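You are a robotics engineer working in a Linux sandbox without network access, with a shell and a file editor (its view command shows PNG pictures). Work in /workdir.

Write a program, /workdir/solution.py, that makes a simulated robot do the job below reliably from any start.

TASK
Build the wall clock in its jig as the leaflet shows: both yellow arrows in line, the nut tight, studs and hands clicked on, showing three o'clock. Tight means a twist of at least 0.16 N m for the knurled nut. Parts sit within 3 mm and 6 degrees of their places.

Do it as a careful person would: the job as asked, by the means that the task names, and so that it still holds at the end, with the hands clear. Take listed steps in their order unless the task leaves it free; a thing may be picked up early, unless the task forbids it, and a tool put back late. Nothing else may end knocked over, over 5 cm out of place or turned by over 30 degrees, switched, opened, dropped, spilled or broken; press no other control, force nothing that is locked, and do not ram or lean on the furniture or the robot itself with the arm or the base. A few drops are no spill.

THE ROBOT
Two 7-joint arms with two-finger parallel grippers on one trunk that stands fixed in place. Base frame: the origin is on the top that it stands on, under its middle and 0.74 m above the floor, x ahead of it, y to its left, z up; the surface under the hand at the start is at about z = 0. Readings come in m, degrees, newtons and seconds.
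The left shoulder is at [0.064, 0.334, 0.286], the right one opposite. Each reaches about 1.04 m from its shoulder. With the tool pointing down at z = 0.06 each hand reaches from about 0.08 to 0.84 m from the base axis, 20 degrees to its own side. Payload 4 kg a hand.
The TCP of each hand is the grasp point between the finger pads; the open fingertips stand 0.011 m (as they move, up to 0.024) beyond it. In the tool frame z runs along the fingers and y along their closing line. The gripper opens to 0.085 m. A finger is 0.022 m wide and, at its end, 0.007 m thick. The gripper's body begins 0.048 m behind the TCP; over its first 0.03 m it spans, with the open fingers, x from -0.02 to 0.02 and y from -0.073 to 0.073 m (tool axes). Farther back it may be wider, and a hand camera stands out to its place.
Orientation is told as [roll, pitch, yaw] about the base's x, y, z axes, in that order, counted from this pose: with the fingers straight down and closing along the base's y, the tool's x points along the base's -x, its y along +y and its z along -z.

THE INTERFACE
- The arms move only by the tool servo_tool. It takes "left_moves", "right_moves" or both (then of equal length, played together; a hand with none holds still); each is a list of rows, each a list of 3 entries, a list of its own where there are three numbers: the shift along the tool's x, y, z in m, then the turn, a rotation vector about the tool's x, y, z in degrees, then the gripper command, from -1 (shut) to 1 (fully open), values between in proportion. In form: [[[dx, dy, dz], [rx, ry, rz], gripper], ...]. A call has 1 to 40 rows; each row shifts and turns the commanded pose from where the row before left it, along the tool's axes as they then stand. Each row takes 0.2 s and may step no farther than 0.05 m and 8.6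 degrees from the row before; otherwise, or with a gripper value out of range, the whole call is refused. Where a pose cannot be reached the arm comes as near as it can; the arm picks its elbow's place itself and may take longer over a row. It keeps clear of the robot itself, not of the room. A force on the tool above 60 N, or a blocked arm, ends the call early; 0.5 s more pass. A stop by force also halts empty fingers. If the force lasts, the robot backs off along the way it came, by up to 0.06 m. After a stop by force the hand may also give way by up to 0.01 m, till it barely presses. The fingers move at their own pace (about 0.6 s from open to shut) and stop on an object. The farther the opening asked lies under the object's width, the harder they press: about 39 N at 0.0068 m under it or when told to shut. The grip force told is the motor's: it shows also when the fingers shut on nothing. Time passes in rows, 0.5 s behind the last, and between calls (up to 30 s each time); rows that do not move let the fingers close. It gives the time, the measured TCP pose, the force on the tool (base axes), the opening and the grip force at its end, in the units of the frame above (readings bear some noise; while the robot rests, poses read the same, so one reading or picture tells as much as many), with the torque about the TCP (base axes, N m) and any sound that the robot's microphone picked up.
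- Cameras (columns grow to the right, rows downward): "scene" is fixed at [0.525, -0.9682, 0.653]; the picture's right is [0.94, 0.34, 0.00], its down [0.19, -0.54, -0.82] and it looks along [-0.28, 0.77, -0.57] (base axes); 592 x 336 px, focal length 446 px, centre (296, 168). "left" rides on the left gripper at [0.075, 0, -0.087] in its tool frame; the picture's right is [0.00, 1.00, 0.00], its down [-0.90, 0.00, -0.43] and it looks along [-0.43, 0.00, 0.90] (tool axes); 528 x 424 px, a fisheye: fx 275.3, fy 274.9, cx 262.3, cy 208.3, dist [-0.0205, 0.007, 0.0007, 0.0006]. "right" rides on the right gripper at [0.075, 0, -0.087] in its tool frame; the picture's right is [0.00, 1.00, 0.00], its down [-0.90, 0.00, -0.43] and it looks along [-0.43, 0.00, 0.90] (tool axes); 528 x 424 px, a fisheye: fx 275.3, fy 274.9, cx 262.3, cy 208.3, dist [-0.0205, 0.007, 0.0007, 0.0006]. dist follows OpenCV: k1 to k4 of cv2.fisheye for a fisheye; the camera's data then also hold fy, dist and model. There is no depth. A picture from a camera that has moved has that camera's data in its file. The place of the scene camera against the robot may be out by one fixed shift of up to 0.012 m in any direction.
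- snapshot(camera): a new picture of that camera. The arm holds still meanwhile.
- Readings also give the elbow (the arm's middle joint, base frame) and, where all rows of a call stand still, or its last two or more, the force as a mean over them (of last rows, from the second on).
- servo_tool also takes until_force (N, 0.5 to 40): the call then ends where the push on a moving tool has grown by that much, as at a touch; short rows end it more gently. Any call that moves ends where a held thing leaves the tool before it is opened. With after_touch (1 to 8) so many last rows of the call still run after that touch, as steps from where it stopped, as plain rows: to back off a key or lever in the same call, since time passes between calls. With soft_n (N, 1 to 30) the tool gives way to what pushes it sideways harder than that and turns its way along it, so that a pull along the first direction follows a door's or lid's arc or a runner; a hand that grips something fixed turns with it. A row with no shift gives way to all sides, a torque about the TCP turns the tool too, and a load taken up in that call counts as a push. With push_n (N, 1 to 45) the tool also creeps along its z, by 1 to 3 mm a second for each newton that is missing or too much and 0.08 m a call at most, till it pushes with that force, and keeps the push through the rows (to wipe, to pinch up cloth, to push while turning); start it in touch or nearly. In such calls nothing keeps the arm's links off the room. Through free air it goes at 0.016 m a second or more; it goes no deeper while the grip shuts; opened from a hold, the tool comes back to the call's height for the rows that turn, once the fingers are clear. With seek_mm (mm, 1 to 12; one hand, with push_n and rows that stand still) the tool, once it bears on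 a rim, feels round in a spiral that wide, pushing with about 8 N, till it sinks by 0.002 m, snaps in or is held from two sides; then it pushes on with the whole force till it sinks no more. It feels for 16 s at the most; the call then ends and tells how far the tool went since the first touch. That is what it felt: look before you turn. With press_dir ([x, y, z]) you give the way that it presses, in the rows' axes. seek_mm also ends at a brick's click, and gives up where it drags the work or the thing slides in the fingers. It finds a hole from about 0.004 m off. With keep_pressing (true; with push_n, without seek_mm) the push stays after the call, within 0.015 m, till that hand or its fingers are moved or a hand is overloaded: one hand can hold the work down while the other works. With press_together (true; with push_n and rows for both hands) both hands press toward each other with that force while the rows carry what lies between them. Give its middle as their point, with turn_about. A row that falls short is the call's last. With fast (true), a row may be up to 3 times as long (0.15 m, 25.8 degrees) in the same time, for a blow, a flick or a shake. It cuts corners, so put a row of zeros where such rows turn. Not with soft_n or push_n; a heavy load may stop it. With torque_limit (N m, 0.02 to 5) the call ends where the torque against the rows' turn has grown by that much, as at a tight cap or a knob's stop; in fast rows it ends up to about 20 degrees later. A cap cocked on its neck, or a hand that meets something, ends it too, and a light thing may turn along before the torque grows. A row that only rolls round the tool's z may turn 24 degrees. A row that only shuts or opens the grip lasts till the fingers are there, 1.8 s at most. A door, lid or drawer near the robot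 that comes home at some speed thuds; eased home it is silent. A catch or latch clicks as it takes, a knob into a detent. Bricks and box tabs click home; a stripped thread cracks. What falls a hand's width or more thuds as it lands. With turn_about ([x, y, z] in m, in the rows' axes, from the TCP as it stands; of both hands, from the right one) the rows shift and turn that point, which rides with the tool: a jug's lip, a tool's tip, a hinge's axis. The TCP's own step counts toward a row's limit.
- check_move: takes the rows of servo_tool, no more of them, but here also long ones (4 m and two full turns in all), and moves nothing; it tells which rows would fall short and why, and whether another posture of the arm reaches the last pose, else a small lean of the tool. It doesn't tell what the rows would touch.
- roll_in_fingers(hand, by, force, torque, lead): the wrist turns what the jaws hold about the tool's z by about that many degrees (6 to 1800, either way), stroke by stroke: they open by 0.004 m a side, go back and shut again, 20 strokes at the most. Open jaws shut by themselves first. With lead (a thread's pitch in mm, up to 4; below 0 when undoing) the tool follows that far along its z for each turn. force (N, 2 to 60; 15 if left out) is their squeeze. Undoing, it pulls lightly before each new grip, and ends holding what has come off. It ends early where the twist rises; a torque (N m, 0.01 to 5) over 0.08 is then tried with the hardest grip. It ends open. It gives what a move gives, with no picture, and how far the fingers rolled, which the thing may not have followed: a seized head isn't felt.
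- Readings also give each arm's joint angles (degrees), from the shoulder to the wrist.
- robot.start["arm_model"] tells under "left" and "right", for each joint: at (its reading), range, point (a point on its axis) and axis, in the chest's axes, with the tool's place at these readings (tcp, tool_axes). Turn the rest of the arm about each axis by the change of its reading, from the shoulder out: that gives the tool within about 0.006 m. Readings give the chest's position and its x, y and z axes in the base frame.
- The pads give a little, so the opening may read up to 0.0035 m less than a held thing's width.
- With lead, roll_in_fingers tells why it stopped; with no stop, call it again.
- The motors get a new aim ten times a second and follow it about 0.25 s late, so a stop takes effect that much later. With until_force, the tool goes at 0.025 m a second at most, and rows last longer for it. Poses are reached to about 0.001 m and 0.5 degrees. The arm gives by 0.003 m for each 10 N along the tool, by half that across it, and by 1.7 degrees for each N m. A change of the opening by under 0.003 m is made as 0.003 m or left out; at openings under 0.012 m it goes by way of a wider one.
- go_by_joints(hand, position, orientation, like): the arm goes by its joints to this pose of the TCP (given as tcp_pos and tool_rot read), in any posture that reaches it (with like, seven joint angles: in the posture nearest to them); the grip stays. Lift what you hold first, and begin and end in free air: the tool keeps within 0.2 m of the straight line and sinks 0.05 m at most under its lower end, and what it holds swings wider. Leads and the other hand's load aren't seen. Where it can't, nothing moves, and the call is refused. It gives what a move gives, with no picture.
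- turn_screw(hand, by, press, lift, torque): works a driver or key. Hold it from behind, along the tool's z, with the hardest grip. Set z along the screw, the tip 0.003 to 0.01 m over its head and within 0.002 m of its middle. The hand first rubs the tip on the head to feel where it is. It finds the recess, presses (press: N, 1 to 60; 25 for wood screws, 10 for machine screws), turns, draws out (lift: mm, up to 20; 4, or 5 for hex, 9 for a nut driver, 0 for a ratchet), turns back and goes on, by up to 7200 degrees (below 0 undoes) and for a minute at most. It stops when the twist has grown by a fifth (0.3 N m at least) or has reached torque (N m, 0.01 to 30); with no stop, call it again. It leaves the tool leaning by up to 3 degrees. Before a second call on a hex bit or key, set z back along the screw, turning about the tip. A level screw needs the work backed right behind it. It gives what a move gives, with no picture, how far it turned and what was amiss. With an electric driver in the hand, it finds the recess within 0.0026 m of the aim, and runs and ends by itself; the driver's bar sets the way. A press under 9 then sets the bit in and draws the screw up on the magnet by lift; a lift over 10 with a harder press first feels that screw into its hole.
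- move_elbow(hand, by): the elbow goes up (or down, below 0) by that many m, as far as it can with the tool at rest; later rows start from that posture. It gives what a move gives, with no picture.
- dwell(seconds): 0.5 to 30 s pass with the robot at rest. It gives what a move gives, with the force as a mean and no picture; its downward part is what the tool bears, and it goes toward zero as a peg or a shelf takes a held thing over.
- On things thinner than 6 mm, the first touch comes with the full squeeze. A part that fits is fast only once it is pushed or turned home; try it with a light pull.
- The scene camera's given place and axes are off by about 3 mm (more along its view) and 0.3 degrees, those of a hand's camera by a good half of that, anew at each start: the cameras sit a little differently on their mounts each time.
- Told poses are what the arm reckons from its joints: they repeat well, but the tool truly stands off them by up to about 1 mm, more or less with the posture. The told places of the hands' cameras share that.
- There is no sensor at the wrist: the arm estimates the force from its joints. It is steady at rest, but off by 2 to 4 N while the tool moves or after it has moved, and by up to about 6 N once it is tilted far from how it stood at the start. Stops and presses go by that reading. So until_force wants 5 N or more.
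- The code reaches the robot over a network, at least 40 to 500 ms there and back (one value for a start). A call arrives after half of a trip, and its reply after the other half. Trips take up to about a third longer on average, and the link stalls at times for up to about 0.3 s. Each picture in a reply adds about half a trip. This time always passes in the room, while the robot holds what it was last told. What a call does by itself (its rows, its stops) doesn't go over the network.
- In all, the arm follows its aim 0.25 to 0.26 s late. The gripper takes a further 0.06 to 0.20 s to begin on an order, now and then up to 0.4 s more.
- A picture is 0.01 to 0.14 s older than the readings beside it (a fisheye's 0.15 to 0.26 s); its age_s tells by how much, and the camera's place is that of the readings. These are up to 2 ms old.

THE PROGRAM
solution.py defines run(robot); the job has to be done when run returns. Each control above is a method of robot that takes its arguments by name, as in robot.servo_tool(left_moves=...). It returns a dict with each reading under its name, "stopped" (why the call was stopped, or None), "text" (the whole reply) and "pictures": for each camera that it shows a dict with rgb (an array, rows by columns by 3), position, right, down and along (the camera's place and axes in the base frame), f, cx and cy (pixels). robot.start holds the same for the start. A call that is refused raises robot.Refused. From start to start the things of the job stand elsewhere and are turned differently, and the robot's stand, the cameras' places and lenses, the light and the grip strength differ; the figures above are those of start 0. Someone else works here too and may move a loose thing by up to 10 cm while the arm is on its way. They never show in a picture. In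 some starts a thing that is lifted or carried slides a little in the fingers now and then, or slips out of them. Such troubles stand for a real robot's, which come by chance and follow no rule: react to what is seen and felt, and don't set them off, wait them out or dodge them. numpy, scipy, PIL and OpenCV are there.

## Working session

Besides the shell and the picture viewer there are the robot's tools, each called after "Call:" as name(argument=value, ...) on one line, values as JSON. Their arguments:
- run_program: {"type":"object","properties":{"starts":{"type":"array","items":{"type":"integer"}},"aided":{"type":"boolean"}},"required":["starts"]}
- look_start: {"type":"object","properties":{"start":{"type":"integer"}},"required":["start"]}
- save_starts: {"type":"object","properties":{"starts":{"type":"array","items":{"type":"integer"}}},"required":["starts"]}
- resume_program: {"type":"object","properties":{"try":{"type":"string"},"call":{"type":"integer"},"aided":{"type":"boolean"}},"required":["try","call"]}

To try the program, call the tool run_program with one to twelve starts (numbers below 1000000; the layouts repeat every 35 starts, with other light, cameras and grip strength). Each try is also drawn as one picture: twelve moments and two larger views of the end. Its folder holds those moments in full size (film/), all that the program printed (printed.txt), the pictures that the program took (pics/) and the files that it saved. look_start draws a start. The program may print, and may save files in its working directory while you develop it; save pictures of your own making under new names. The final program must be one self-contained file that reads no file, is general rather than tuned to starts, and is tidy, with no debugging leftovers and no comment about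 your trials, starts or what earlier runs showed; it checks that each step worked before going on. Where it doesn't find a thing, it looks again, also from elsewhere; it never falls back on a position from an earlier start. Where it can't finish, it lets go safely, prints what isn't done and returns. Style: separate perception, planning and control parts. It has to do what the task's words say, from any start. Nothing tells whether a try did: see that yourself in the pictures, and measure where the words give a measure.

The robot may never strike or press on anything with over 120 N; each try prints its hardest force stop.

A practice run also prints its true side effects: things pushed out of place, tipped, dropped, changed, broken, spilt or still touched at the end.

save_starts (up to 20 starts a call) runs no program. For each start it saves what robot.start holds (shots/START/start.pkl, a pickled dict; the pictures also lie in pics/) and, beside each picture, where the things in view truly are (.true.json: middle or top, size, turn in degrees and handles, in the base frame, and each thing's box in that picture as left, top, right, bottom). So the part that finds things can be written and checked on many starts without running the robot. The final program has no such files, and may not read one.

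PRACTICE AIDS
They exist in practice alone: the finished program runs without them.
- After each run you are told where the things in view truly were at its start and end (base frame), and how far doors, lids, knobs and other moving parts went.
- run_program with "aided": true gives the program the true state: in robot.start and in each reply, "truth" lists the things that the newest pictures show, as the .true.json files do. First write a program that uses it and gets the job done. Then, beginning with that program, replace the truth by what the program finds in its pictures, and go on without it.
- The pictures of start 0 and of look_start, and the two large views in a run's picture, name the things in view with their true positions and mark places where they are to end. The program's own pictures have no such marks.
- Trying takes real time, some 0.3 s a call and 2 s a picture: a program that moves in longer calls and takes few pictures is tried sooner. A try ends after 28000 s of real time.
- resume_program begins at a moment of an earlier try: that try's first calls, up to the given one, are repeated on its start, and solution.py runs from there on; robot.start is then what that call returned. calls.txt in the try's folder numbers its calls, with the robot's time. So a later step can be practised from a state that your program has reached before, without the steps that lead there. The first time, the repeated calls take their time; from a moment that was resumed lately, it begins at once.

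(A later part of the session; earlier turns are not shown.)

View /workdir/v/a.png

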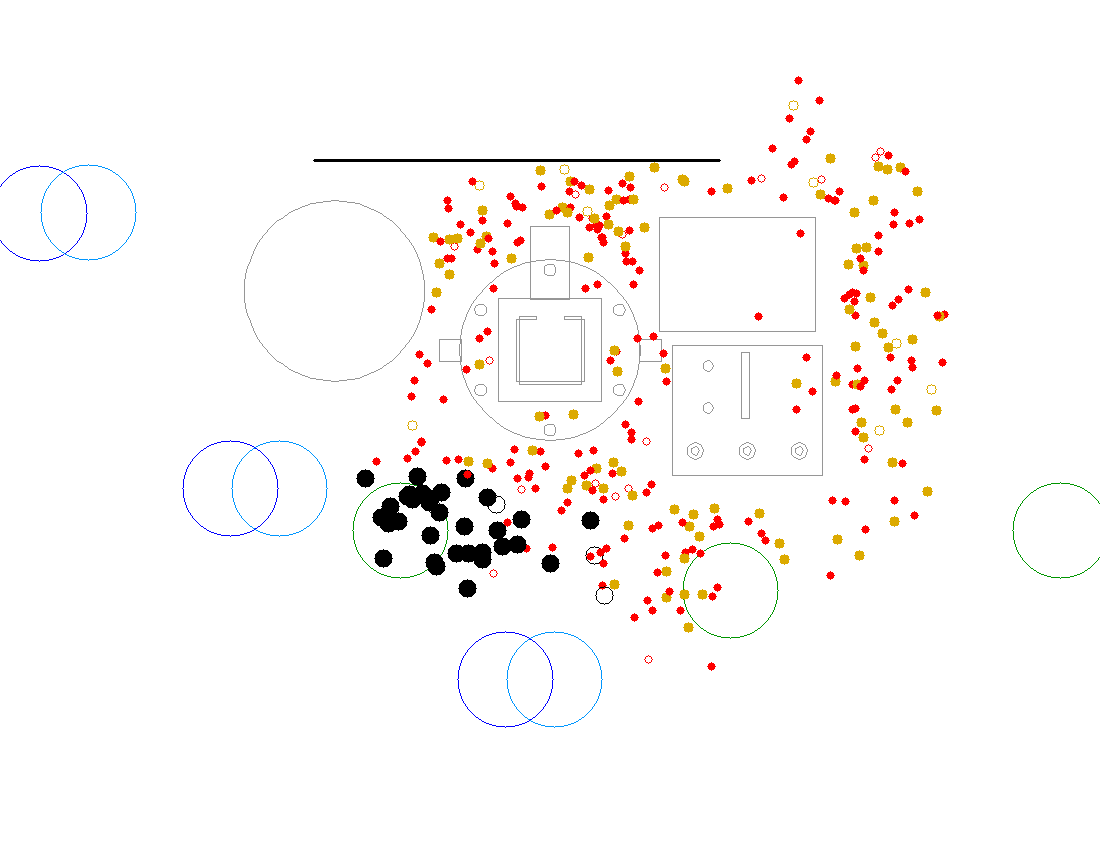

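```bash
cd /workdir; ls; ls src exp tools; wc -l src/*; cat src/10_geometry.py src/20_models.py
```

```text
exp
pics
runs
shots
solution.py
src
start0
tools
v
exp:
a1.py
a10.py
a11.py
a2.py
a3.py
a4.py
a5.py
a6.py
a7.py
a8.py
a9.py
base.py
e1.py
e2.py
e3.py
e4.py
kin.py
lab.py

src:
10_geometry.py
20_models.py
30_camera.py
60_kinematics.py
70_control.py

tools:
build.py
dev.py
fake.py
ld.py
lg.sh
lq.sh
mont.py
t2.py
truth.py
  245 src/10_geometry.py
  107 src/20_models.py
  171 src/30_camera.py
  228 src/60_kinematics.py
  122 src/70_control.py
  873 total
"""Builds the wall clock in its jig, in the order of the leaflet.

Parts of the program:
  geometry    poses and convex solids
  models      shapes of the parts, the fixtures and the robot's hand
  perception  cameras, outline fitting, finding things in pictures
  planning    arm kinematics, clearance, choice of grasps and routes
  control     moving the arms and feeling for contact
  the job     the leaflet's steps, each one checked and repeated if need be
"""
import functools
import itertools

import cv2
import numpy as np
from scipy.optimize import least_squares
from scipy.spatial.transform import Rotation

MM = 0.001
X, Y, Z = np.eye(3)


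# ======================================================================================
# Geometry
# ======================================================================================

def unit(v):
    v = np.asarray(v, float)
    return v / (np.linalg.norm(v, axis=-1, keepdims=True) + 1e-12)


def wrap(degrees):
    return (degrees + 180.0) % 360.0 - 180.0


def heading(v):
    return float(np.degrees(np.arctan2(v[1], v[0])))


def direction(degrees):
    return np.array([np.cos(np.radians(degrees)), np.sin(np.radians(degrees)), 0.0])


def angle_between(a, b):
    return float(np.degrees(np.arccos(np.clip(unit(a) @ unit(b), -1.0, 1.0))))


def turn(axis, degrees):
    return Rotation.from_rotvec(unit(axis) * degrees, degrees=True).as_matrix()


def turn_vector(rotation):
    """Rotation vector in degrees."""
    return Rotation.from_matrix(rotation).as_rotvec(degrees=True)


def shortest_turn(a, b):
    """The smallest rotation that takes direction a to direction b."""
    axis = np.cross(unit(a), unit(b))
    if np.linalg.norm(axis) < 1e-9:
        axis = np.cross(a, X if abs(unit(a)[0]) < 0.9 else Y)
    return turn(axis, angle_between(a, b))


def orthonormal(matrix):
    u, _, vt = np.linalg.svd(matrix)
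    return u @ vt


class Pose:
    """A rigid placement: position p and rotation R (its columns are the axes)."""

    def __init__(self, p=(0.0, 0.0, 0.0), R=None):
        self.p = np.array(p, float)
        self.R = np.eye(3) if R is None else np.array(R, float)

    @staticmethod
    def level(p, yaw):
        return Pose(p, turn(Z, yaw))

    def __matmul__(self, other):
        return Pose(self.p + self.R @ other.p, self.R @ other.R)

    def inverse(self):
        return Pose(-self.R.T @ self.p, self.R.T)

    def apply(self, points):
        return np.asarray(points, float) @ self.R.T + self.p

    def local(self, points):
        return (np.asarray(points, float) - self.p) @ self.R

    def shifted(self, offset):
        return Pose(self.p + offset, self.R)

    def raised(self, height):
        return self.shifted(Z * height)

    def turned(self, rotation, about=None):
        about = self.p if about is None else about
        return Pose(about + rotation @ (self.p - about), rotation @ self.R)

    def nudged(self, move):
        """Shifted by the first three numbers (m) and turned by the last three (radians)."""
        return Pose(self.p + move[:3], Rotation.from_rotvec(move[3:]).as_matrix() @ self.R)

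    def toward(self, other, share):
        """The pose that lies this share of the straight way to another."""
        swing = Rotation.from_rotvec(turn_vector(other.R @ self.R.T) * share, degrees=True)
        return Pose(self.p + (other.p - self.p) * share, swing.as_matrix() @ self.R)

    def gap(self, other):
        """Distance (m) and angle (degrees) to another pose."""
        return (float(np.linalg.norm(other.p - self.p)),
                float(np.linalg.norm(turn_vector(other.R @ self.R.T))))

    @property
    def axis(self):
        return self.R[:, 2]

    @property
    def yaw(self):
        return heading(self.R[:, 0])

    @property
    def tilt(self):
        return angle_between(self.axis, Z)


class Prism:
    """A convex polygon (anticlockwise, in mm) drawn out from height low to high (mm)."""

    def __init__(self, corners, low, high, tone=None):
        self.corners = np.array(corners, float) * MM
        self.low, self.high, self.tone = low * MM, high * MM, tone
        self.sides = np.roll(self.corners, -1, 0) - self.corners
        self.normals = unit(self.sides[:, ::-1] * [1.0, -1.0])
        self.offsets = (self.normals * self.corners).sum(1)
        self.planes = np.vstack([np.c_[self.normals, np.zeros(len(self.normals))], Z, -Z])
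        self.levels = np.r_[self.offsets, self.high, -self.low]

    def vertices(self):
        return np.vstack([np.c_[self.corners, np.full(len(self.corners), z)] for z in (self.low, self.high)])

    def distance(self, points):
        """Distance of points from the surface, below zero inside."""
        side = (points[..., :2] @ self.normals.T - self.offsets).max(-1)
        cap = np.maximum(points[..., 2] - self.high, self.low - points[..., 2])
        return np.where((side > 0) & (cap > 0), np.hypot(side, cap), np.maximum(side, cap))

    def skin(self, spacing):
        """Points about so many mm apart on the surface of the bounding box."""
        low, high = self.vertices().min(0), self.vertices().max(0)
        ticks = [np.linspace(a, b, int((b - a) / MM / spacing) + 2) for a, b in zip(low, high)]
        grid = np.stack(np.meshgrid(*ticks), -1).reshape(-1, 3)
        return grid[((grid == low) | (grid == high)).any(1)]

    def crossing(self, eye, points, grow=0.0):
        """Where the lines from the eye through the points enter and leave (the points lie at 1)."""
        room = self.levels + grow - self.planes @ eye
        rate = (points - eye) @ self.planes.T
        at = room / np.where(np.abs(rate) < 1e-12, 1e-12, rate)
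        return np.where(rate < 0, at, 0.0).max(1), np.where(rate >= 0, at, np.inf).min(1)


def box(x, y, z, tone=None):
    return Prism([(x[0], y[0]), (x[1], y[0]), (x[1], y[1]), (x[0], y[1])], z[0], z[1], tone)


def circle(radius, centre=(0.0, 0.0), sides=24):
    angles = np.arange(sides) * 2 * np.pi / sides
    return np.c_[np.cos(angles), np.sin(angles)] * radius / np.cos(np.pi / sides) + centre


def cylinder(radius, z, centre=(0.0, 0.0), tone=None, sides=24):
    return Prism(circle(radius, centre, sides), z[0], z[1], tone)


def spaced_along(starts, ends, spacing):
    """Evenly spaced points on segments: the points, their tangents and their segments' numbers."""
    counts = np.maximum(1, np.round(np.linalg.norm(ends - starts, axis=1) / spacing)).astype(int)
    owner = np.repeat(np.arange(len(starts)), counts)
    share = (np.arange(counts.sum()) - np.repeat(np.cumsum(counts) - counts, counts) + 0.5) / counts[owner]
    return starts[owner] + (ends - starts)[owner] * share[:, None], unit(ends - starts)[owner], owner


class Shape:
    """Solids and flat marks (polygon in mm, height in mm, +1 or -1 for the side it faces)."""

    def __init__(self, solids, marks=(), spacing=1.5, creases=False):
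        self.solids, self.creases = list(solids), creases
        points, tangents, faces, owners = [], [], [], []

        def add(starts, ends, first, second, owner):
            spots, along, segment = spaced_along(starts, ends, spacing * MM)
            points.append(spots)
            tangents.append(along)
            faces.append(np.stack([first[segment], second[segment]], 1))
            owners.append(np.full(len(spots), owner))

        for number, solid in enumerate(self.solids):
            count = len(solid.corners)
            bottom, top = solid.vertices().reshape(2, count, 3)
            side, up = solid.planes[:count], np.tile(Z, (count, 1))
            add(top, np.roll(top, -1, 0), up, side, number)
            add(np.roll(bottom, -1, 0), bottom, -up, side, number)
            add(top, bottom, side, np.roll(side, 1, 0), number)
        for polygon, height, facing in marks:
            ring = np.c_[polygon, np.full(len(polygon), height)][::facing] * MM
            up = np.tile(Z * facing, (len(ring), 1))
            add(ring, np.roll(ring, -1, 0), up, -up, -1)
        self.points, self.tangents = np.vstack(points), np.vstack(tangents)
        self.faces, self.owners = np.vstack(faces), np.concatenate(owners)
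        self.sharp = (self.faces[:, 0] * self.faces[:, 1]).sum(1) < 0.5
        self.low, self.high = self.vertices().min(0), self.vertices().max(0)

    def vertices(self):
        return np.vstack([solid.vertices() for solid in self.solids])

    def distance(self, points):
        return np.min([solid.distance(points) for solid in self.solids], 0)

    def hides(self, eye, points, grow=0.0):
        hidden = np.zeros(len(points), bool)
        for solid in self.solids:
            enter, leave = solid.crossing(eye, points, grow)
            hidden |= (enter < leave) & (enter < 1.0)
        return hidden

    def outline(self, eye):
        """Edge points seen from the eye, with tangents that keep the shape on their left."""
        first, second = (np.einsum("ijk,ik->ij", self.faces, eye - self.points) > 0).T
        seen = np.where(self.owners < 0, first, first != second)
        if self.creases:
            seen |= first & second & self.sharp
        index = np.flatnonzero(seen)
        points, owners = self.points[index], self.owners[index]
        keep = np.ones(len(index), bool)
        tones = np.array([solid.tone for solid in self.solids] + [None], object)[owners]
        for number, solid in enumerate(self.solids):
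            enter, leave = solid.crossing(eye, points, 0.05 * MM)
            alike = (tones == solid.tone) & (solid.tone is not None)
            keep &= ~((owners != number) & (enter < leave) & ((enter < 0.997) | alike))
        index = index[keep]
        return self.points[index], self.tangents[index] * np.where(first[index], 1.0, -1.0)[:, None]


# ======================================================================================
# Models (sizes in mm; every shape has z up and x toward its arrow, hanger or tip)
# ======================================================================================

POCKET_FLOOR = 40.0
MOVEMENT_HEIGHT = 16.0
DISC_RADIUS, DISC_THICKNESS = 90.0, 14.0
HOUR_RING = 74.0
PEG_RING = [80.1 * direction(angle)[:2] for angle in range(0, 360, 60)]
HOUR_SPOTS = {hour: HOUR_RING * direction(-30.0 * hour) for hour in range(1, 13)}
RACK_SPOTS = [(x, y) for x in (-42, 0, 42) for y in (-63, -21, 21, 63)]
WASHER_PEGS = [(-40, 52), (-40, 0), (-40, -52)]
HAND_PEGS = [(3, 39), (45, 39)]

JIG = Shape([cylinder(90, (0, 5.2), sides=48), box((-51.5, 51.5), (-51.5, 51.5), (6, POCKET_FLOOR)),
             box((51, 124), (-19.7, 19.7), (0, 38.6)),
             *[box(x, y, (POCKET_FLOOR, 47)) for x, y in [
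                 ((-34, -31), (-31, 31)), ((-31, 31), (-34, -31)), ((-31, 31), (31, 34)),
                 ((31, 34), (-31, -14)), ((31, 34), (14, 31))]],
             box((-11, 11), (89, 111), (0, 3)), box((-11, 11), (-111, -89), (0, 3)),
             *[cylinder(5.75, (6, 52), spot, sides=16) for spot in PEG_RING]],
            marks=[([(98.9, -13.8), (120.8, 0), (98.9, 13.8)], 39.3, 1),
                   ([(95.3, -18), (123.3, -18), (123.3, 18), (95.3, 18)], 39.1, 1)], spacing=3)
TRAY = Shape([box((-65, 65), (-75, 75), (0, 8)), box((-8, 58), (-2, 6), (8, 18)),
              *[cylinder(8, (8, 18), spot, sides=16) for spot in WASHER_PEGS],
              *[cylinder(4, (18, 24), spot, sides=12) for spot in WASHER_PEGS],
              *[cylinder(5, (8, 18), spot, sides=12) for spot in HAND_PEGS]], spacing=3)
RACK = Shape([box((-57, 57), (-78, 78), (0, 12))],
             marks=[(circle(3.3, spot, 12), 12, 1) for spot in RACK_SPOTS], spacing=3)
PEDESTAL = Shape([cylinder(60, (0, 50))], spacing=10)

MOVEMENT = Shape([Prism([(27.8, -26.3), (27.8, 26.3), (26.3, 27.8), (-26.3, 27.8), (-27.8, 26.3), (-27.8, -26.3),
                         (-26.3, -27.8), (26.3, -27.8)], 1.2, 15.2), box((28, 46), (-10, 10), (3, 4.5)),
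                  cylinder(5, (MOVEMENT_HEIGHT, 35), sides=16), cylinder(3.1, (35, 43.5), sides=12),
                  cylinder(1.4, (43.5, 51), sides=8)])
DISC = Shape([cylinder(DISC_RADIUS, (0, DISC_THICKNESS), sides=72)], spacing=1.3,
             marks=[(circle(3.3, spot[:2], 16), DISC_THICKNESS, 1) for spot in HOUR_SPOTS.values()])
RUBBER_WASHER = Shape([cylinder(13, (0, 2))], marks=[(circle(5.5)[::-1], 2, 1)])
STEEL_WASHER = Shape([cylinder(11.4, (0, 1.6))], marks=[(circle(5.3)[::-1], 1.6, 1)])
NUT = Shape([cylinder(11.5, (0, 7))])
GOLD_STUD = Shape([cylinder(8.7, (0, 9), tone="one"), cylinder(3, (-6.5, 0), tone="one", sides=12)], spacing=1)
WHITE_STUD = Shape([cylinder(6, (0, 9), tone="one"), cylinder(3, (-6.5, 0), tone="one", sides=12)], spacing=1)


def clock_hand(length, shoulder, half_width):
    blade = [(5, -3.1), (shoulder, -half_width), (length, 0), (shoulder, half_width), (5, 3.1)]
    return Shape([cylinder(7, (0, 7), tone="one"), Prism(blade, 0, 1.5, "one")])


HOUR_HAND = clock_hand(47, 33, 5.6)
MINUTE_HAND = clock_hand(66, 46, 4.1)

# The robot's hand, in its tool frame.
DOWN = np.diag([-1.0, 1.0, -1.0])
FULL_OPENING = 0.085
PAD_HALF_WIDTH = 0.011
MOUNT = Pose([0.075, 0, -0.0873], orthonormal(np.array([[0, 1, 0], [-0.903, 0, -0.4297], [-0.4297, 0, 0.903]]).T))
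FISHEYE_FIELD = 1.02
CLEAR_EDGE = 0.15


def fingertip(opening):
    """How far the fingertips stand beyond the TCP."""
    return float(np.interp(opening / MM, [0, 12, 20, 30, 45, 60, 72, 85], [23.8, 24.1, 24.0, 23.3, 21.5, 18.8, 15.4, 10.9])) * MM


def finger_solids(opening, inner=0.0, outer=0.0):
    """Pads and knuckles; the pads are grown toward each other and sideways by so many mm."""
    gap, tip = opening / 2 / MM, fingertip(opening) / MM
    solids = []
    for side in (-1, 1):
        for half_width, (near, far), z in [(11 + outer, (-inner, 7.5 + outer), (tip - 37.5, tip)),
                                           (16 + outer, (0, 18 + outer), (tip - 45, tip - 35)),
                                           (20 + outer, (-8, 32 + outer), (tip - 62, tip - 45))]:
            solids.append(box((-half_width, half_width), sorted([side * (gap + near), side * (gap + far)]), z))
    return solids


def palm_solids(opening, margin=0.0):
    half_span = max(66.0, opening / 2 / MM + 32)
    blocks = [((-20, 20), (-half_span, half_span), (-100, fingertip(opening) / MM - 62)),
              ((-32, 32), (-40, 40), (-100, -70)), ((-42, 42), (-43, 43), (-170, -100)),
              ((40, 102), (-22, 22), (-122, -80)), ((-62, -35), (-28, 28), (-122, -85)),
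              ((40, 86), (-46, 46), (-168, -138))]
    return [box(*[(low - margin, high + margin) for low, high in block]) for block in blocks]


def hand_outline(opening):
    """What of the own hand hides things from its camera."""
    palm = box((-22, 22), (-75, 75), (-100, fingertip(opening) / MM - 62))
    return Shape([*finger_solids(opening, 0.8, 1.0), palm], spacing=50)


def upright(points, radius):
    """A round bar between two points (m), as a shape with its pose."""
    low, high = np.array(points, float)
    length = np.linalg.norm(high - low) / MM
    return Shape([cylinder(radius, (0, length), sides=8)], spacing=500), Pose(low, shortest_turn(Z, high - low))


# What stands on the table as part of the robot's trunk: the mast and the arms' feet.
TRUNK = [(Shape([cylinder(49, (0, 42), sides=16), cylinder(28, (42, 90), sides=8),
                 box((-122, 72), (-32, 32), (88, 127))], spacing=500), Pose()),
         upright([(0.02, 0, 0.11), (-0.1, 0, 0.6)], 24),
         upright([(0.06, 0.33, 0), (0.06, 0.33, 0.2)], 52), upright([(0.06, -0.33, 0), (0.06, -0.33, 0.2)], 52)]
```

```bash
cd /workdir; cat src/30_camera.py src/60_kinematics.py
```

```text
# ======================================================================================
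# Perception: cameras and outline fitting
# ======================================================================================

class View:
    """One picture with the camera that took it (camera axes: right, down, along)."""

    def __init__(self, picture, camera=None, tool=None, opening=None):
        axes = np.array([picture["right"], picture["down"], picture["along"]], float)
        self.camera = camera or Pose(picture["position"], orthonormal(axes.T))
        self.tool, self.opening = tool, opening
        self.focal = np.array([picture["f"], picture.get("fy", picture["f"])], float)
        self.centre = np.array([picture["cx"], picture["cy"]], float) - 0.5
        self.fisheye = np.array(picture["dist"], float) if picture.get("model") == "fisheye" else None
        self.rgb = cv2.GaussianBlur(np.asarray(picture["rgb"], np.float32) / 255.0, (0, 0), 0.6)
        self.size = np.array(self.rgb.shape[1::-1])
        self.screens = [] if tool is None else [(hand_outline(opening), tool)]

    def _stretch(self, angle):
        return 1.0 + np.polyval(np.r_[self.fisheye[::-1], 0.0], angle * angle)

    def project(self, points):
        q = self.camera.local(points)
        if self.fisheye is None:
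            return q[..., :2] / np.maximum(q[..., 2:], 1e-6) * self.focal + self.centre
        off_axis = np.hypot(q[..., 0], q[..., 1]) + 1e-12
        angle = np.arctan2(off_axis, q[..., 2])
        return q[..., :2] * (angle * self._stretch(angle) / off_axis)[..., None] * self.focal + self.centre

    def ray(self, pixels):
        m = (np.asarray(pixels, float) - self.centre) / self.focal
        if self.fisheye is None:
            return unit(np.concatenate([m, np.ones_like(m[..., :1])], -1)) @ self.camera.R.T
        angle = bent = np.hypot(m[..., 0], m[..., 1]) + 1e-12
        for _ in range(4):
            angle = bent / self._stretch(angle)
        q = np.concatenate([m * (np.sin(angle) / bent)[..., None], np.cos(angle)[..., None]], -1)
        return q @ self.camera.R.T

    def at_height(self, pixels, height):
        ray = self.ray(pixels)
        return self.camera.p + ray * ((height - self.camera.p[2]) / np.minimum(ray[..., 2], -1e-3))[..., None]

    def pixel_size(self, point):
        """Metres that one pixel covers at a point."""
        return float(np.linalg.norm(point - self.camera.p) / self.focal[0])

    def frames(self, pixels, border=4):
        inside = ((pixels > border) & (pixels < self.size - 1 - border)).all(-1)
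        if self.fisheye is not None:
            inside &= np.linalg.norm((pixels - self.centre) / self.focal, axis=-1) < FISHEYE_FIELD
        return inside

    def shows(self, points, screens=()):
        """Which points lie in the picture and behind neither the own hand nor a screen."""
        seen = self.frames(self.project(points))
        for shape, pose in [*self.screens, *screens]:
            seen &= ~shape.hides(pose.local(self.camera.p), pose.local(points))
        return seen

    def sample(self, pixels, image=None):
        spots = np.asarray(pixels, np.float32)
        image = self.rgb if image is None else image
        flat = spots.reshape(-1, 2)
        grid = np.resize(flat, ((len(flat) + 999) // 1000, 1000, 2))
        values = cv2.remap(image, grid, None, cv2.INTER_LINEAR, borderMode=cv2.BORDER_REPLICATE)
        return values.reshape(-1, *image.shape[2:])[:len(flat)].reshape(spots.shape[:-1] + image.shape[2:])


class Edges:
    """A shape's outline at a pose, matched against the colour steps of one picture."""

    def __init__(self, view, shape, pose, reach, screens=(), sign=None):
        points, tangents = shape.outline(pose.local(view.camera.p))
        points, tangents = pose.apply(points), tangents @ pose.R.T
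        seen = view.shows(points, screens) if len(points) else np.zeros(0, bool)
        self.view, self.points, tangents = view, points[seen], tangents[seen]
        if not seen.any():
            self.offsets = self.strength = np.zeros(0)
            self.gradient = np.zeros((0, 3))
            return
        self.pixels = view.project(self.points)
        motion = np.stack([view.project(self.points + axis * 1e-5) - self.pixels for axis in (X, Y, Z)], -1) / 1e-5
        along = unit(np.einsum("ijk,ik->ij", motion, tangents))
        self.normals = along[:, ::-1] * [-1.0, 1.0]
        self.gradient = np.einsum("ijk,ij->ik", motion, self.normals)
        self._search(along, reach, sign)

    def _search(self, along, reach, sign):
        steps = np.arange(-reach - 1.5, reach + 1.51, 0.5)
        spots = self.pixels[:, None] + steps[:, None] * self.normals[:, None]
        profile = sum(self.view.sample(spots + side * along[:, None]) for side in (-0.7, 0.7)) / 2
        mean = profile.mean(1, keepdims=True)
        step = (profile[:, :-4] - profile[:, 4:]) / (np.linalg.norm(mean, axis=-1, keepdims=True) + 0.12)
        shade = (step * unit(mean)).sum(-1)
        hue = np.linalg.norm(step - shade[..., None] * unit(mean), axis=-1)
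        strength = np.hypot(shade, 3.0 * hue) if sign is None else np.maximum(step @ sign, 0.0)
        before, here, after = strength[:, :-2], strength[:, 1:-1], strength[:, 2:]
        places = steps[3:-3]
        level = np.linalg.norm(profile[:, 1:-5] + profile[:, 5:-1], axis=-1) / 2 + 0.12
        merit = here / level * np.exp(-(places / reach) ** 2) * ((here >= before) & (here > after))
        pick = np.arange(len(merit)), merit.argmax(1)
        bend = np.minimum(before[pick] - 2 * here[pick] + after[pick], -1e-9)
        self.offsets = places[pick[1]] + 0.25 * np.clip((before[pick] - after[pick]) / bend, -1, 1)
        self.strength = here[pick] * (merit[pick] > 0)

    def weights(self, tolerance):
        return np.minimum(self.strength / CLEAR_EDGE, 1.0) ** 2 / (1.0 + (self.offsets / tolerance) ** 2) ** 2

    def rows(self, centre):
        """How the offsets change with a shift of the shape and a turn about the centre."""
        return np.c_[self.gradient, np.cross(self.points - centre, self.gradient)]

    def agreement(self):
        """For each point, how well a clear edge lies on it (0 to 1)."""
        return np.minimum(self.strength / CLEAR_EDGE, 1.0) * np.exp(-0.5 * (self.offsets / 0.7) ** 2)


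class Fit:
    """A fitted pose, the share of its outline that the pictures bear out, and how much was seen."""

    def __init__(self, pose, score, count):
        self.pose, self.score, self.count = pose, score, count


def fit_outline(shape, guess, views, shift=(5, 5, 0.5), swing=(0.1, 0.1, 10), axes=None,
                reaches=(5, 3, 2, 1.5, 1.5), screens=(), sign=None):
    """Moves a shape from a guess until its outline lies on the pictures' edges.

    shift (mm) and swing (degrees) tell how far the guess may be off along and about the axes.
    """
    axes = np.eye(3) if axes is None else axes
    prior = np.zeros((6, 6))
    prior[:3, :3] = axes @ np.diag((np.array(shift, float) * MM) ** -2) @ axes.T
    prior[3:, 3:] = axes @ np.diag(np.radians(swing) ** -2) @ axes.T
    pose = guess
    for reach in reaches:
        drift = np.r_[pose.p - guess.p, np.radians(turn_vector(pose.R @ guess.R.T))]
        normal, pull = prior.copy(), -prior @ drift
        for view in views:
            edges = Edges(view, shape, pose, reach, screens, sign)
            rows, weights = edges.rows(pose.p), edges.weights(0.6 * reach)
            normal += rows.T @ (rows * weights[:, None])
            pull += rows.T @ (weights * edges.offsets)
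        pose = pose.nudged(np.linalg.solve(normal, pull))
    agreement = np.concatenate([Edges(view, shape, pose, 1.5, screens, sign).agreement() for view in views])
    return Fit(pose, float(agreement.mean()) if len(agreement) else 0.0, len(agreement))


def fit_mount(views, shape, pose):
    """The camera's true place on the hand, from pictures of a fixture at several turns of the wrist."""
    mount = views[0].tool.inverse() @ views[0].camera
    spread = np.r_[[2 * MM] * 3, np.radians([0.2] * 3), 0.02, 0.02, 0.01 * MM, 1e-5, 1e-5, 0.1]
    drift = np.zeros(12)
    for reach in (6, 4, 3, 2, 1.5, 1.5, 1.5):
        normal = np.diag(spread ** -2)
        pull = -normal @ drift
        for view in views:
            edges = Edges(view, shape, pose, reach)
            rows = np.c_[-edges.rows(view.camera.p) @ np.kron(np.eye(2), view.tool.R), edges.rows(pose.p)]
            weights = edges.weights(0.6 * reach) * 0.3
            normal += rows.T @ (rows * weights[:, None])
            pull += rows.T @ (weights * edges.offsets)
        move = np.linalg.solve(normal, pull)
        drift += move
        mount, pose = mount.nudged(move[:6]), pose.nudged(move[6:])
        for view in views:
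            view.camera = view.tool @ mount
    return mount, pose


# ======================================================================================
# Planning: kinematics, clearance and routes
# ======================================================================================

JOINT_MARGIN = 3.0
CRUISE_HEIGHTS = (0.15, 0.25, 0.36)


class Chain:
    """The joints of one arm (degrees), from the shoulder to the wrist."""

    def __init__(self, start, hand):
        model = start["arm_model"][hand]
        chest = Pose(start["chest position"], orthonormal(np.array(start["chest axes"], float).T))
        self.limits = np.array(model["range"], float)
        self._anchor(chest @ Pose(model["tcp"], orthonormal(np.array(model["tool_axes"], float).T)),
                     chest.apply(model["point"]), unit(np.array(model["axis"], float) @ chest.R.T))
        self._anchor(*self.forward(-np.array(model["at"], float)))
        self.shoulder = np.r_[self.points[0, :2], self.points[1, 2]]
        self.upper, self.lower = np.diff(self.points[1::2, 2])
        self.wrist_to_tool = self.tool.p[2] - self.points[5, 2]
        self.senses = np.sign(self.axes.sum(1))

    def _anchor(self, tool, points, axes):
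        self.tool, self.points, self.axes = tool, points, axes
        self.spin = np.cross(np.eye(3)[None], axes[:, None])
        self.spin_twice = self.spin @ self.spin

    def forward(self, joints):
        """The tool's pose, a point on each joint's axis, and these axes."""
        angles = np.radians(joints)[:, None, None]
        steps = np.eye(3) + np.sin(angles) * self.spin + (1 - np.cos(angles)) * self.spin_twice
        rotation, shift = np.eye(3), np.zeros(3)
        points, axes = np.empty((7, 3)), np.empty((7, 3))
        for i, step in enumerate(steps):
            points[i], axes[i] = rotation @ self.points[i] + shift, rotation @ self.axes[i]
            rotation = rotation @ step
            shift = points[i] - rotation @ self.points[i]
        return Pose(shift, rotation) @ self.tool, points, axes

    def margin(self, joints):
        return float(np.minimum(joints - self.limits[:, 0], self.limits[:, 1] - joints).min())

    def track(self, joints, goal):
        """The joints that reach a near goal with the least motion, as the arm does it; else None."""
        for _ in range(12):
            tool, points, axes = self.forward(joints)
            swing = goal.R @ tool.R.T
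            error = np.r_[goal.p - tool.p, 0.15 * (swing - swing.T)[(2, 0, 1), (1, 2, 0)]]
            if np.linalg.norm(error) < 0.3 * MM:
                return joints if self.margin(joints) >= JOINT_MARGIN else None
            jacobian = np.vstack([np.cross(axes, tool.p - points).T, 0.3 * axes.T])
            step = np.degrees(jacobian.T @ np.linalg.solve(jacobian @ jacobian.T + 1e-5 * np.eye(6), error))
            joints = joints + step * min(1.0, 15.0 / np.abs(step).max())
        return None

    def follow(self, joints, goals):
        """The postures along straight tool moves through the goals; None if the arm can't follow."""
        trail, here = [], self.forward(joints)[0]
        for goal in goals:
            distance, angle = here.gap(goal)
            count = int(max(distance / 0.025, angle / 10.0)) + 1
            for share in np.arange(1, count + 1) / count:
                before, joints = joints, self.track(joints, here.toward(goal, share))
                if joints is None or np.abs(joints - before).max() > 25.0:
                    return None
                trail.append(joints)
            here = goal
        return trail

    def _rough_postures(self, goal, swivel):
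        reach = goal.p - goal.axis * self.wrist_to_tool - self.shoulder
        cosine = (reach @ reach - self.upper ** 2 - self.lower ** 2) / (2 * self.upper * self.lower)
        if abs(cosine) >= 1.0:
            return
        elbow = np.degrees(np.arccos(cosine))
        folded = turn(Z, swivel) @ (self.upper * Z + self.lower * turn(Y, elbow) @ Z)
        ahead = reach[0] ** 2 + reach[1] ** 2 - folded[1] ** 2
        if ahead <= 0.0:
            return
        lean = np.degrees(np.arctan2(np.sqrt(ahead), reach[2]) - np.arctan2(folded[0], folded[2]))
        base = wrap(heading(reach) - heading([np.sqrt(ahead), folded[1]]))
        forearm = turn(Z, base) @ turn(Y, lean) @ turn(Z, swivel) @ turn(Y, elbow)
        wrist = forearm.T @ goal.R @ self.tool.R.T
        bend = angle_between(wrist[:, 2], Z)
        for sense in (1.0, -1.0):
            roll = heading(sense * wrist[:, 2])
            spin = heading((turn(Y, -sense * bend) @ turn(Z, -roll) @ wrist)[:, 0])
            yield np.array([base, lean, swivel, elbow, roll, sense * bend, spin]) * self.senses

    def strain(self, joints):
        """How awkward a posture is: twisted limbs and joints near their stops."""
        room = np.minimum(joints - self.limits[:, 0], self.limits[:, 1] - joints)
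        return float((joints[2] / 60) ** 2 + (joints[4] / 130) ** 2 + (np.maximum(0.0, 1 - room / 20) ** 2).sum() * 2)

    def postures(self, goal, swivels=(0, 25, -25, 50, -50, 75, -75)):
        """Postures that put the tool at the goal, the easiest first."""
        rough = [joints for swivel in swivels for joints in self._rough_postures(goal, swivel)
                 if self.margin(joints) > 0.0]
        for joints in sorted(rough, key=self.strain):
            exact = self.track(joints, goal)
            if exact is not None:
                yield exact

    def limbs(self, joints):
        """The tool's pose and points along the middle of the arm's links."""
        tool, points, _ = self.forward(joints)
        corners = np.array([points[1], points[3], points[5], tool.p - tool.axis * 0.19])
        shares = np.linspace(0.0, 1.0, 9)[1:, None, None]
        return tool, (corners[:-1] + (corners[1:] - corners[:-1]) * shares).reshape(-1, 3)

    def bodies(self, joints):
        """The arm as an obstacle."""
        tool, points, _ = self.forward(joints)
        corners = [points[1], points[3], points[5], tool.p - tool.axis * 0.15]
        return [*(upright(pair, 65) for pair in zip(corners, corners[1:])), (hand_bulk(), tool)]


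@functools.lru_cache(maxsize=None)
def hand_bulk():
    return Shape(finger_solids(FULL_OPENING, 42, 10) + palm_solids(FULL_OPENING, 15), spacing=500)


@functools.lru_cache(maxsize=None)
def _hand_probes(opening_mm, margin):
    opening = opening_mm * MM
    fingers = [solid.skin(4 if solid.high > 0 else 9) for solid in finger_solids(opening, 0.0, margin)]
    return np.vstack(fingers + [solid.skin(16) for solid in palm_solids(opening, margin + 3)])


def hand_probes(opening, margin):
    """Points on the hand's surface (tool frame), grown sideways by a margin in mm."""
    return _hand_probes(round(opening / MM), margin)


def touches(points, bodies, radius=0.0):
    """Whether any point comes within the radius of any body (shape, pose)."""
    middle = points.mean(0)
    spread = np.linalg.norm(points - middle, axis=1).max() + radius
    for shape, pose in bodies:
        centre = pose.local(middle)
        if (centre < shape.low - spread).any() or (centre > shape.high + spread).any():
            continue
        local = pose.local(points)
        near = local[((local > shape.low - radius) & (local < shape.high + radius)).all(1)]
        if len(near) and shape.distance(near).min() < radius:
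            return True
    return False


class Mover:
    """An arm with its hand and load among obstacles."""

    LINK_RADIUS = 0.058
    TRAVEL_MARGIN = 0.008

    def __init__(self, chain, bodies, probes):
        self.chain, self.bodies, self.probes = chain, bodies, probes

    def hand_fits(self, tool, margin=0.0):
        return not touches(tool.apply(self.probes), self.bodies, margin)

    def links_fit(self, joints):
        return not touches(self.chain.limbs(joints)[1], self.bodies, self.LINK_RADIUS)

    def fits(self, joints):
        return self.links_fit(joints) and self.hand_fits(self.chain.forward(joints)[0], self.TRAVEL_MARGIN)

    def can_go_on(self, joints, onward):
        trail = self.chain.follow(joints, onward)
        return trail is not None and all(self.links_fit(posture) for posture in [joints, *trail[-1:]])

    def posture_for(self, goal, onward=()):
        """A free posture at the goal from which the tool can move on through further poses."""
        for joints in itertools.islice(self.chain.postures(goal), 6):
            if self.can_go_on(joints, onward):
                return joints
        return None

    def _sweep(self, joints, target):
        """The legs and postures of a move by joints, cut up so that the tool keeps near its line."""
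        count = int(np.abs(target - joints).max() / 5.0) + 2
        trail = list(np.linspace(joints, target, count + 1))
        places = np.array([self.chain.forward(posture)[0].p for posture in trail])
        stray = np.linalg.norm(places - np.linspace(places[0], places[-1], len(places)), axis=1).max()
        if stray < 0.15 and places[:, 2].min() > min(places[0, 2], places[-1, 2]) - 0.035:
            return [target], trail[1:]
        (first_legs, first), (last_legs, last) = (self._sweep(*ends) for ends in (
            (joints, trail[count // 2]), (trail[count // 2], target)))
        return first_legs + last_legs, first + last

    def _trace(self, joints, stops):
        """Checks a way through poses (straight moves) and postures (moves by joints)."""
        legs, trail = [], [joints]
        for stop in stops:
            if isinstance(stop, Pose):
                new_legs, part = [stop], self.chain.follow(trail[-1], [stop])
            else:
                new_legs, part = self._sweep(trail[-1], stop)
            if part is None:
                return None, None
            legs, trail = legs + new_legs, trail + part
        return legs, trail[1:]

    def route(self, joints, goal, posture, onward=()):
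        """Legs (poses for straight moves, postures for moves by joints) to the goal, or None."""
        here = self.chain.forward(joints)[0]

        def above(pose, height):
            return pose.raised(max(0.0, height - pose.p[2]))

        def ways():
            for height in (0.0, *CRUISE_HEIGHTS[:2]):
                yield [above(here, height), above(goal, height), goal]
            for via in ([], [self.chain.rest]):
                for height in (0.0, *CRUISE_HEIGHTS):
                    climb = self.chain.follow(posture, [above(goal, height)])
                    if climb is not None:
                        yield [above(here, height), *via, climb[-1], goal]

        for stops in ways():
            legs, trail = self._trace(joints, stops)
            if (trail and self.chain.strain(trail[-1]) < self.chain.strain(posture) + 0.5
                    and self.can_go_on(trail[-1], onward) and all(self.fits(step) for step in trail[1:])):
                return legs
        return None
```

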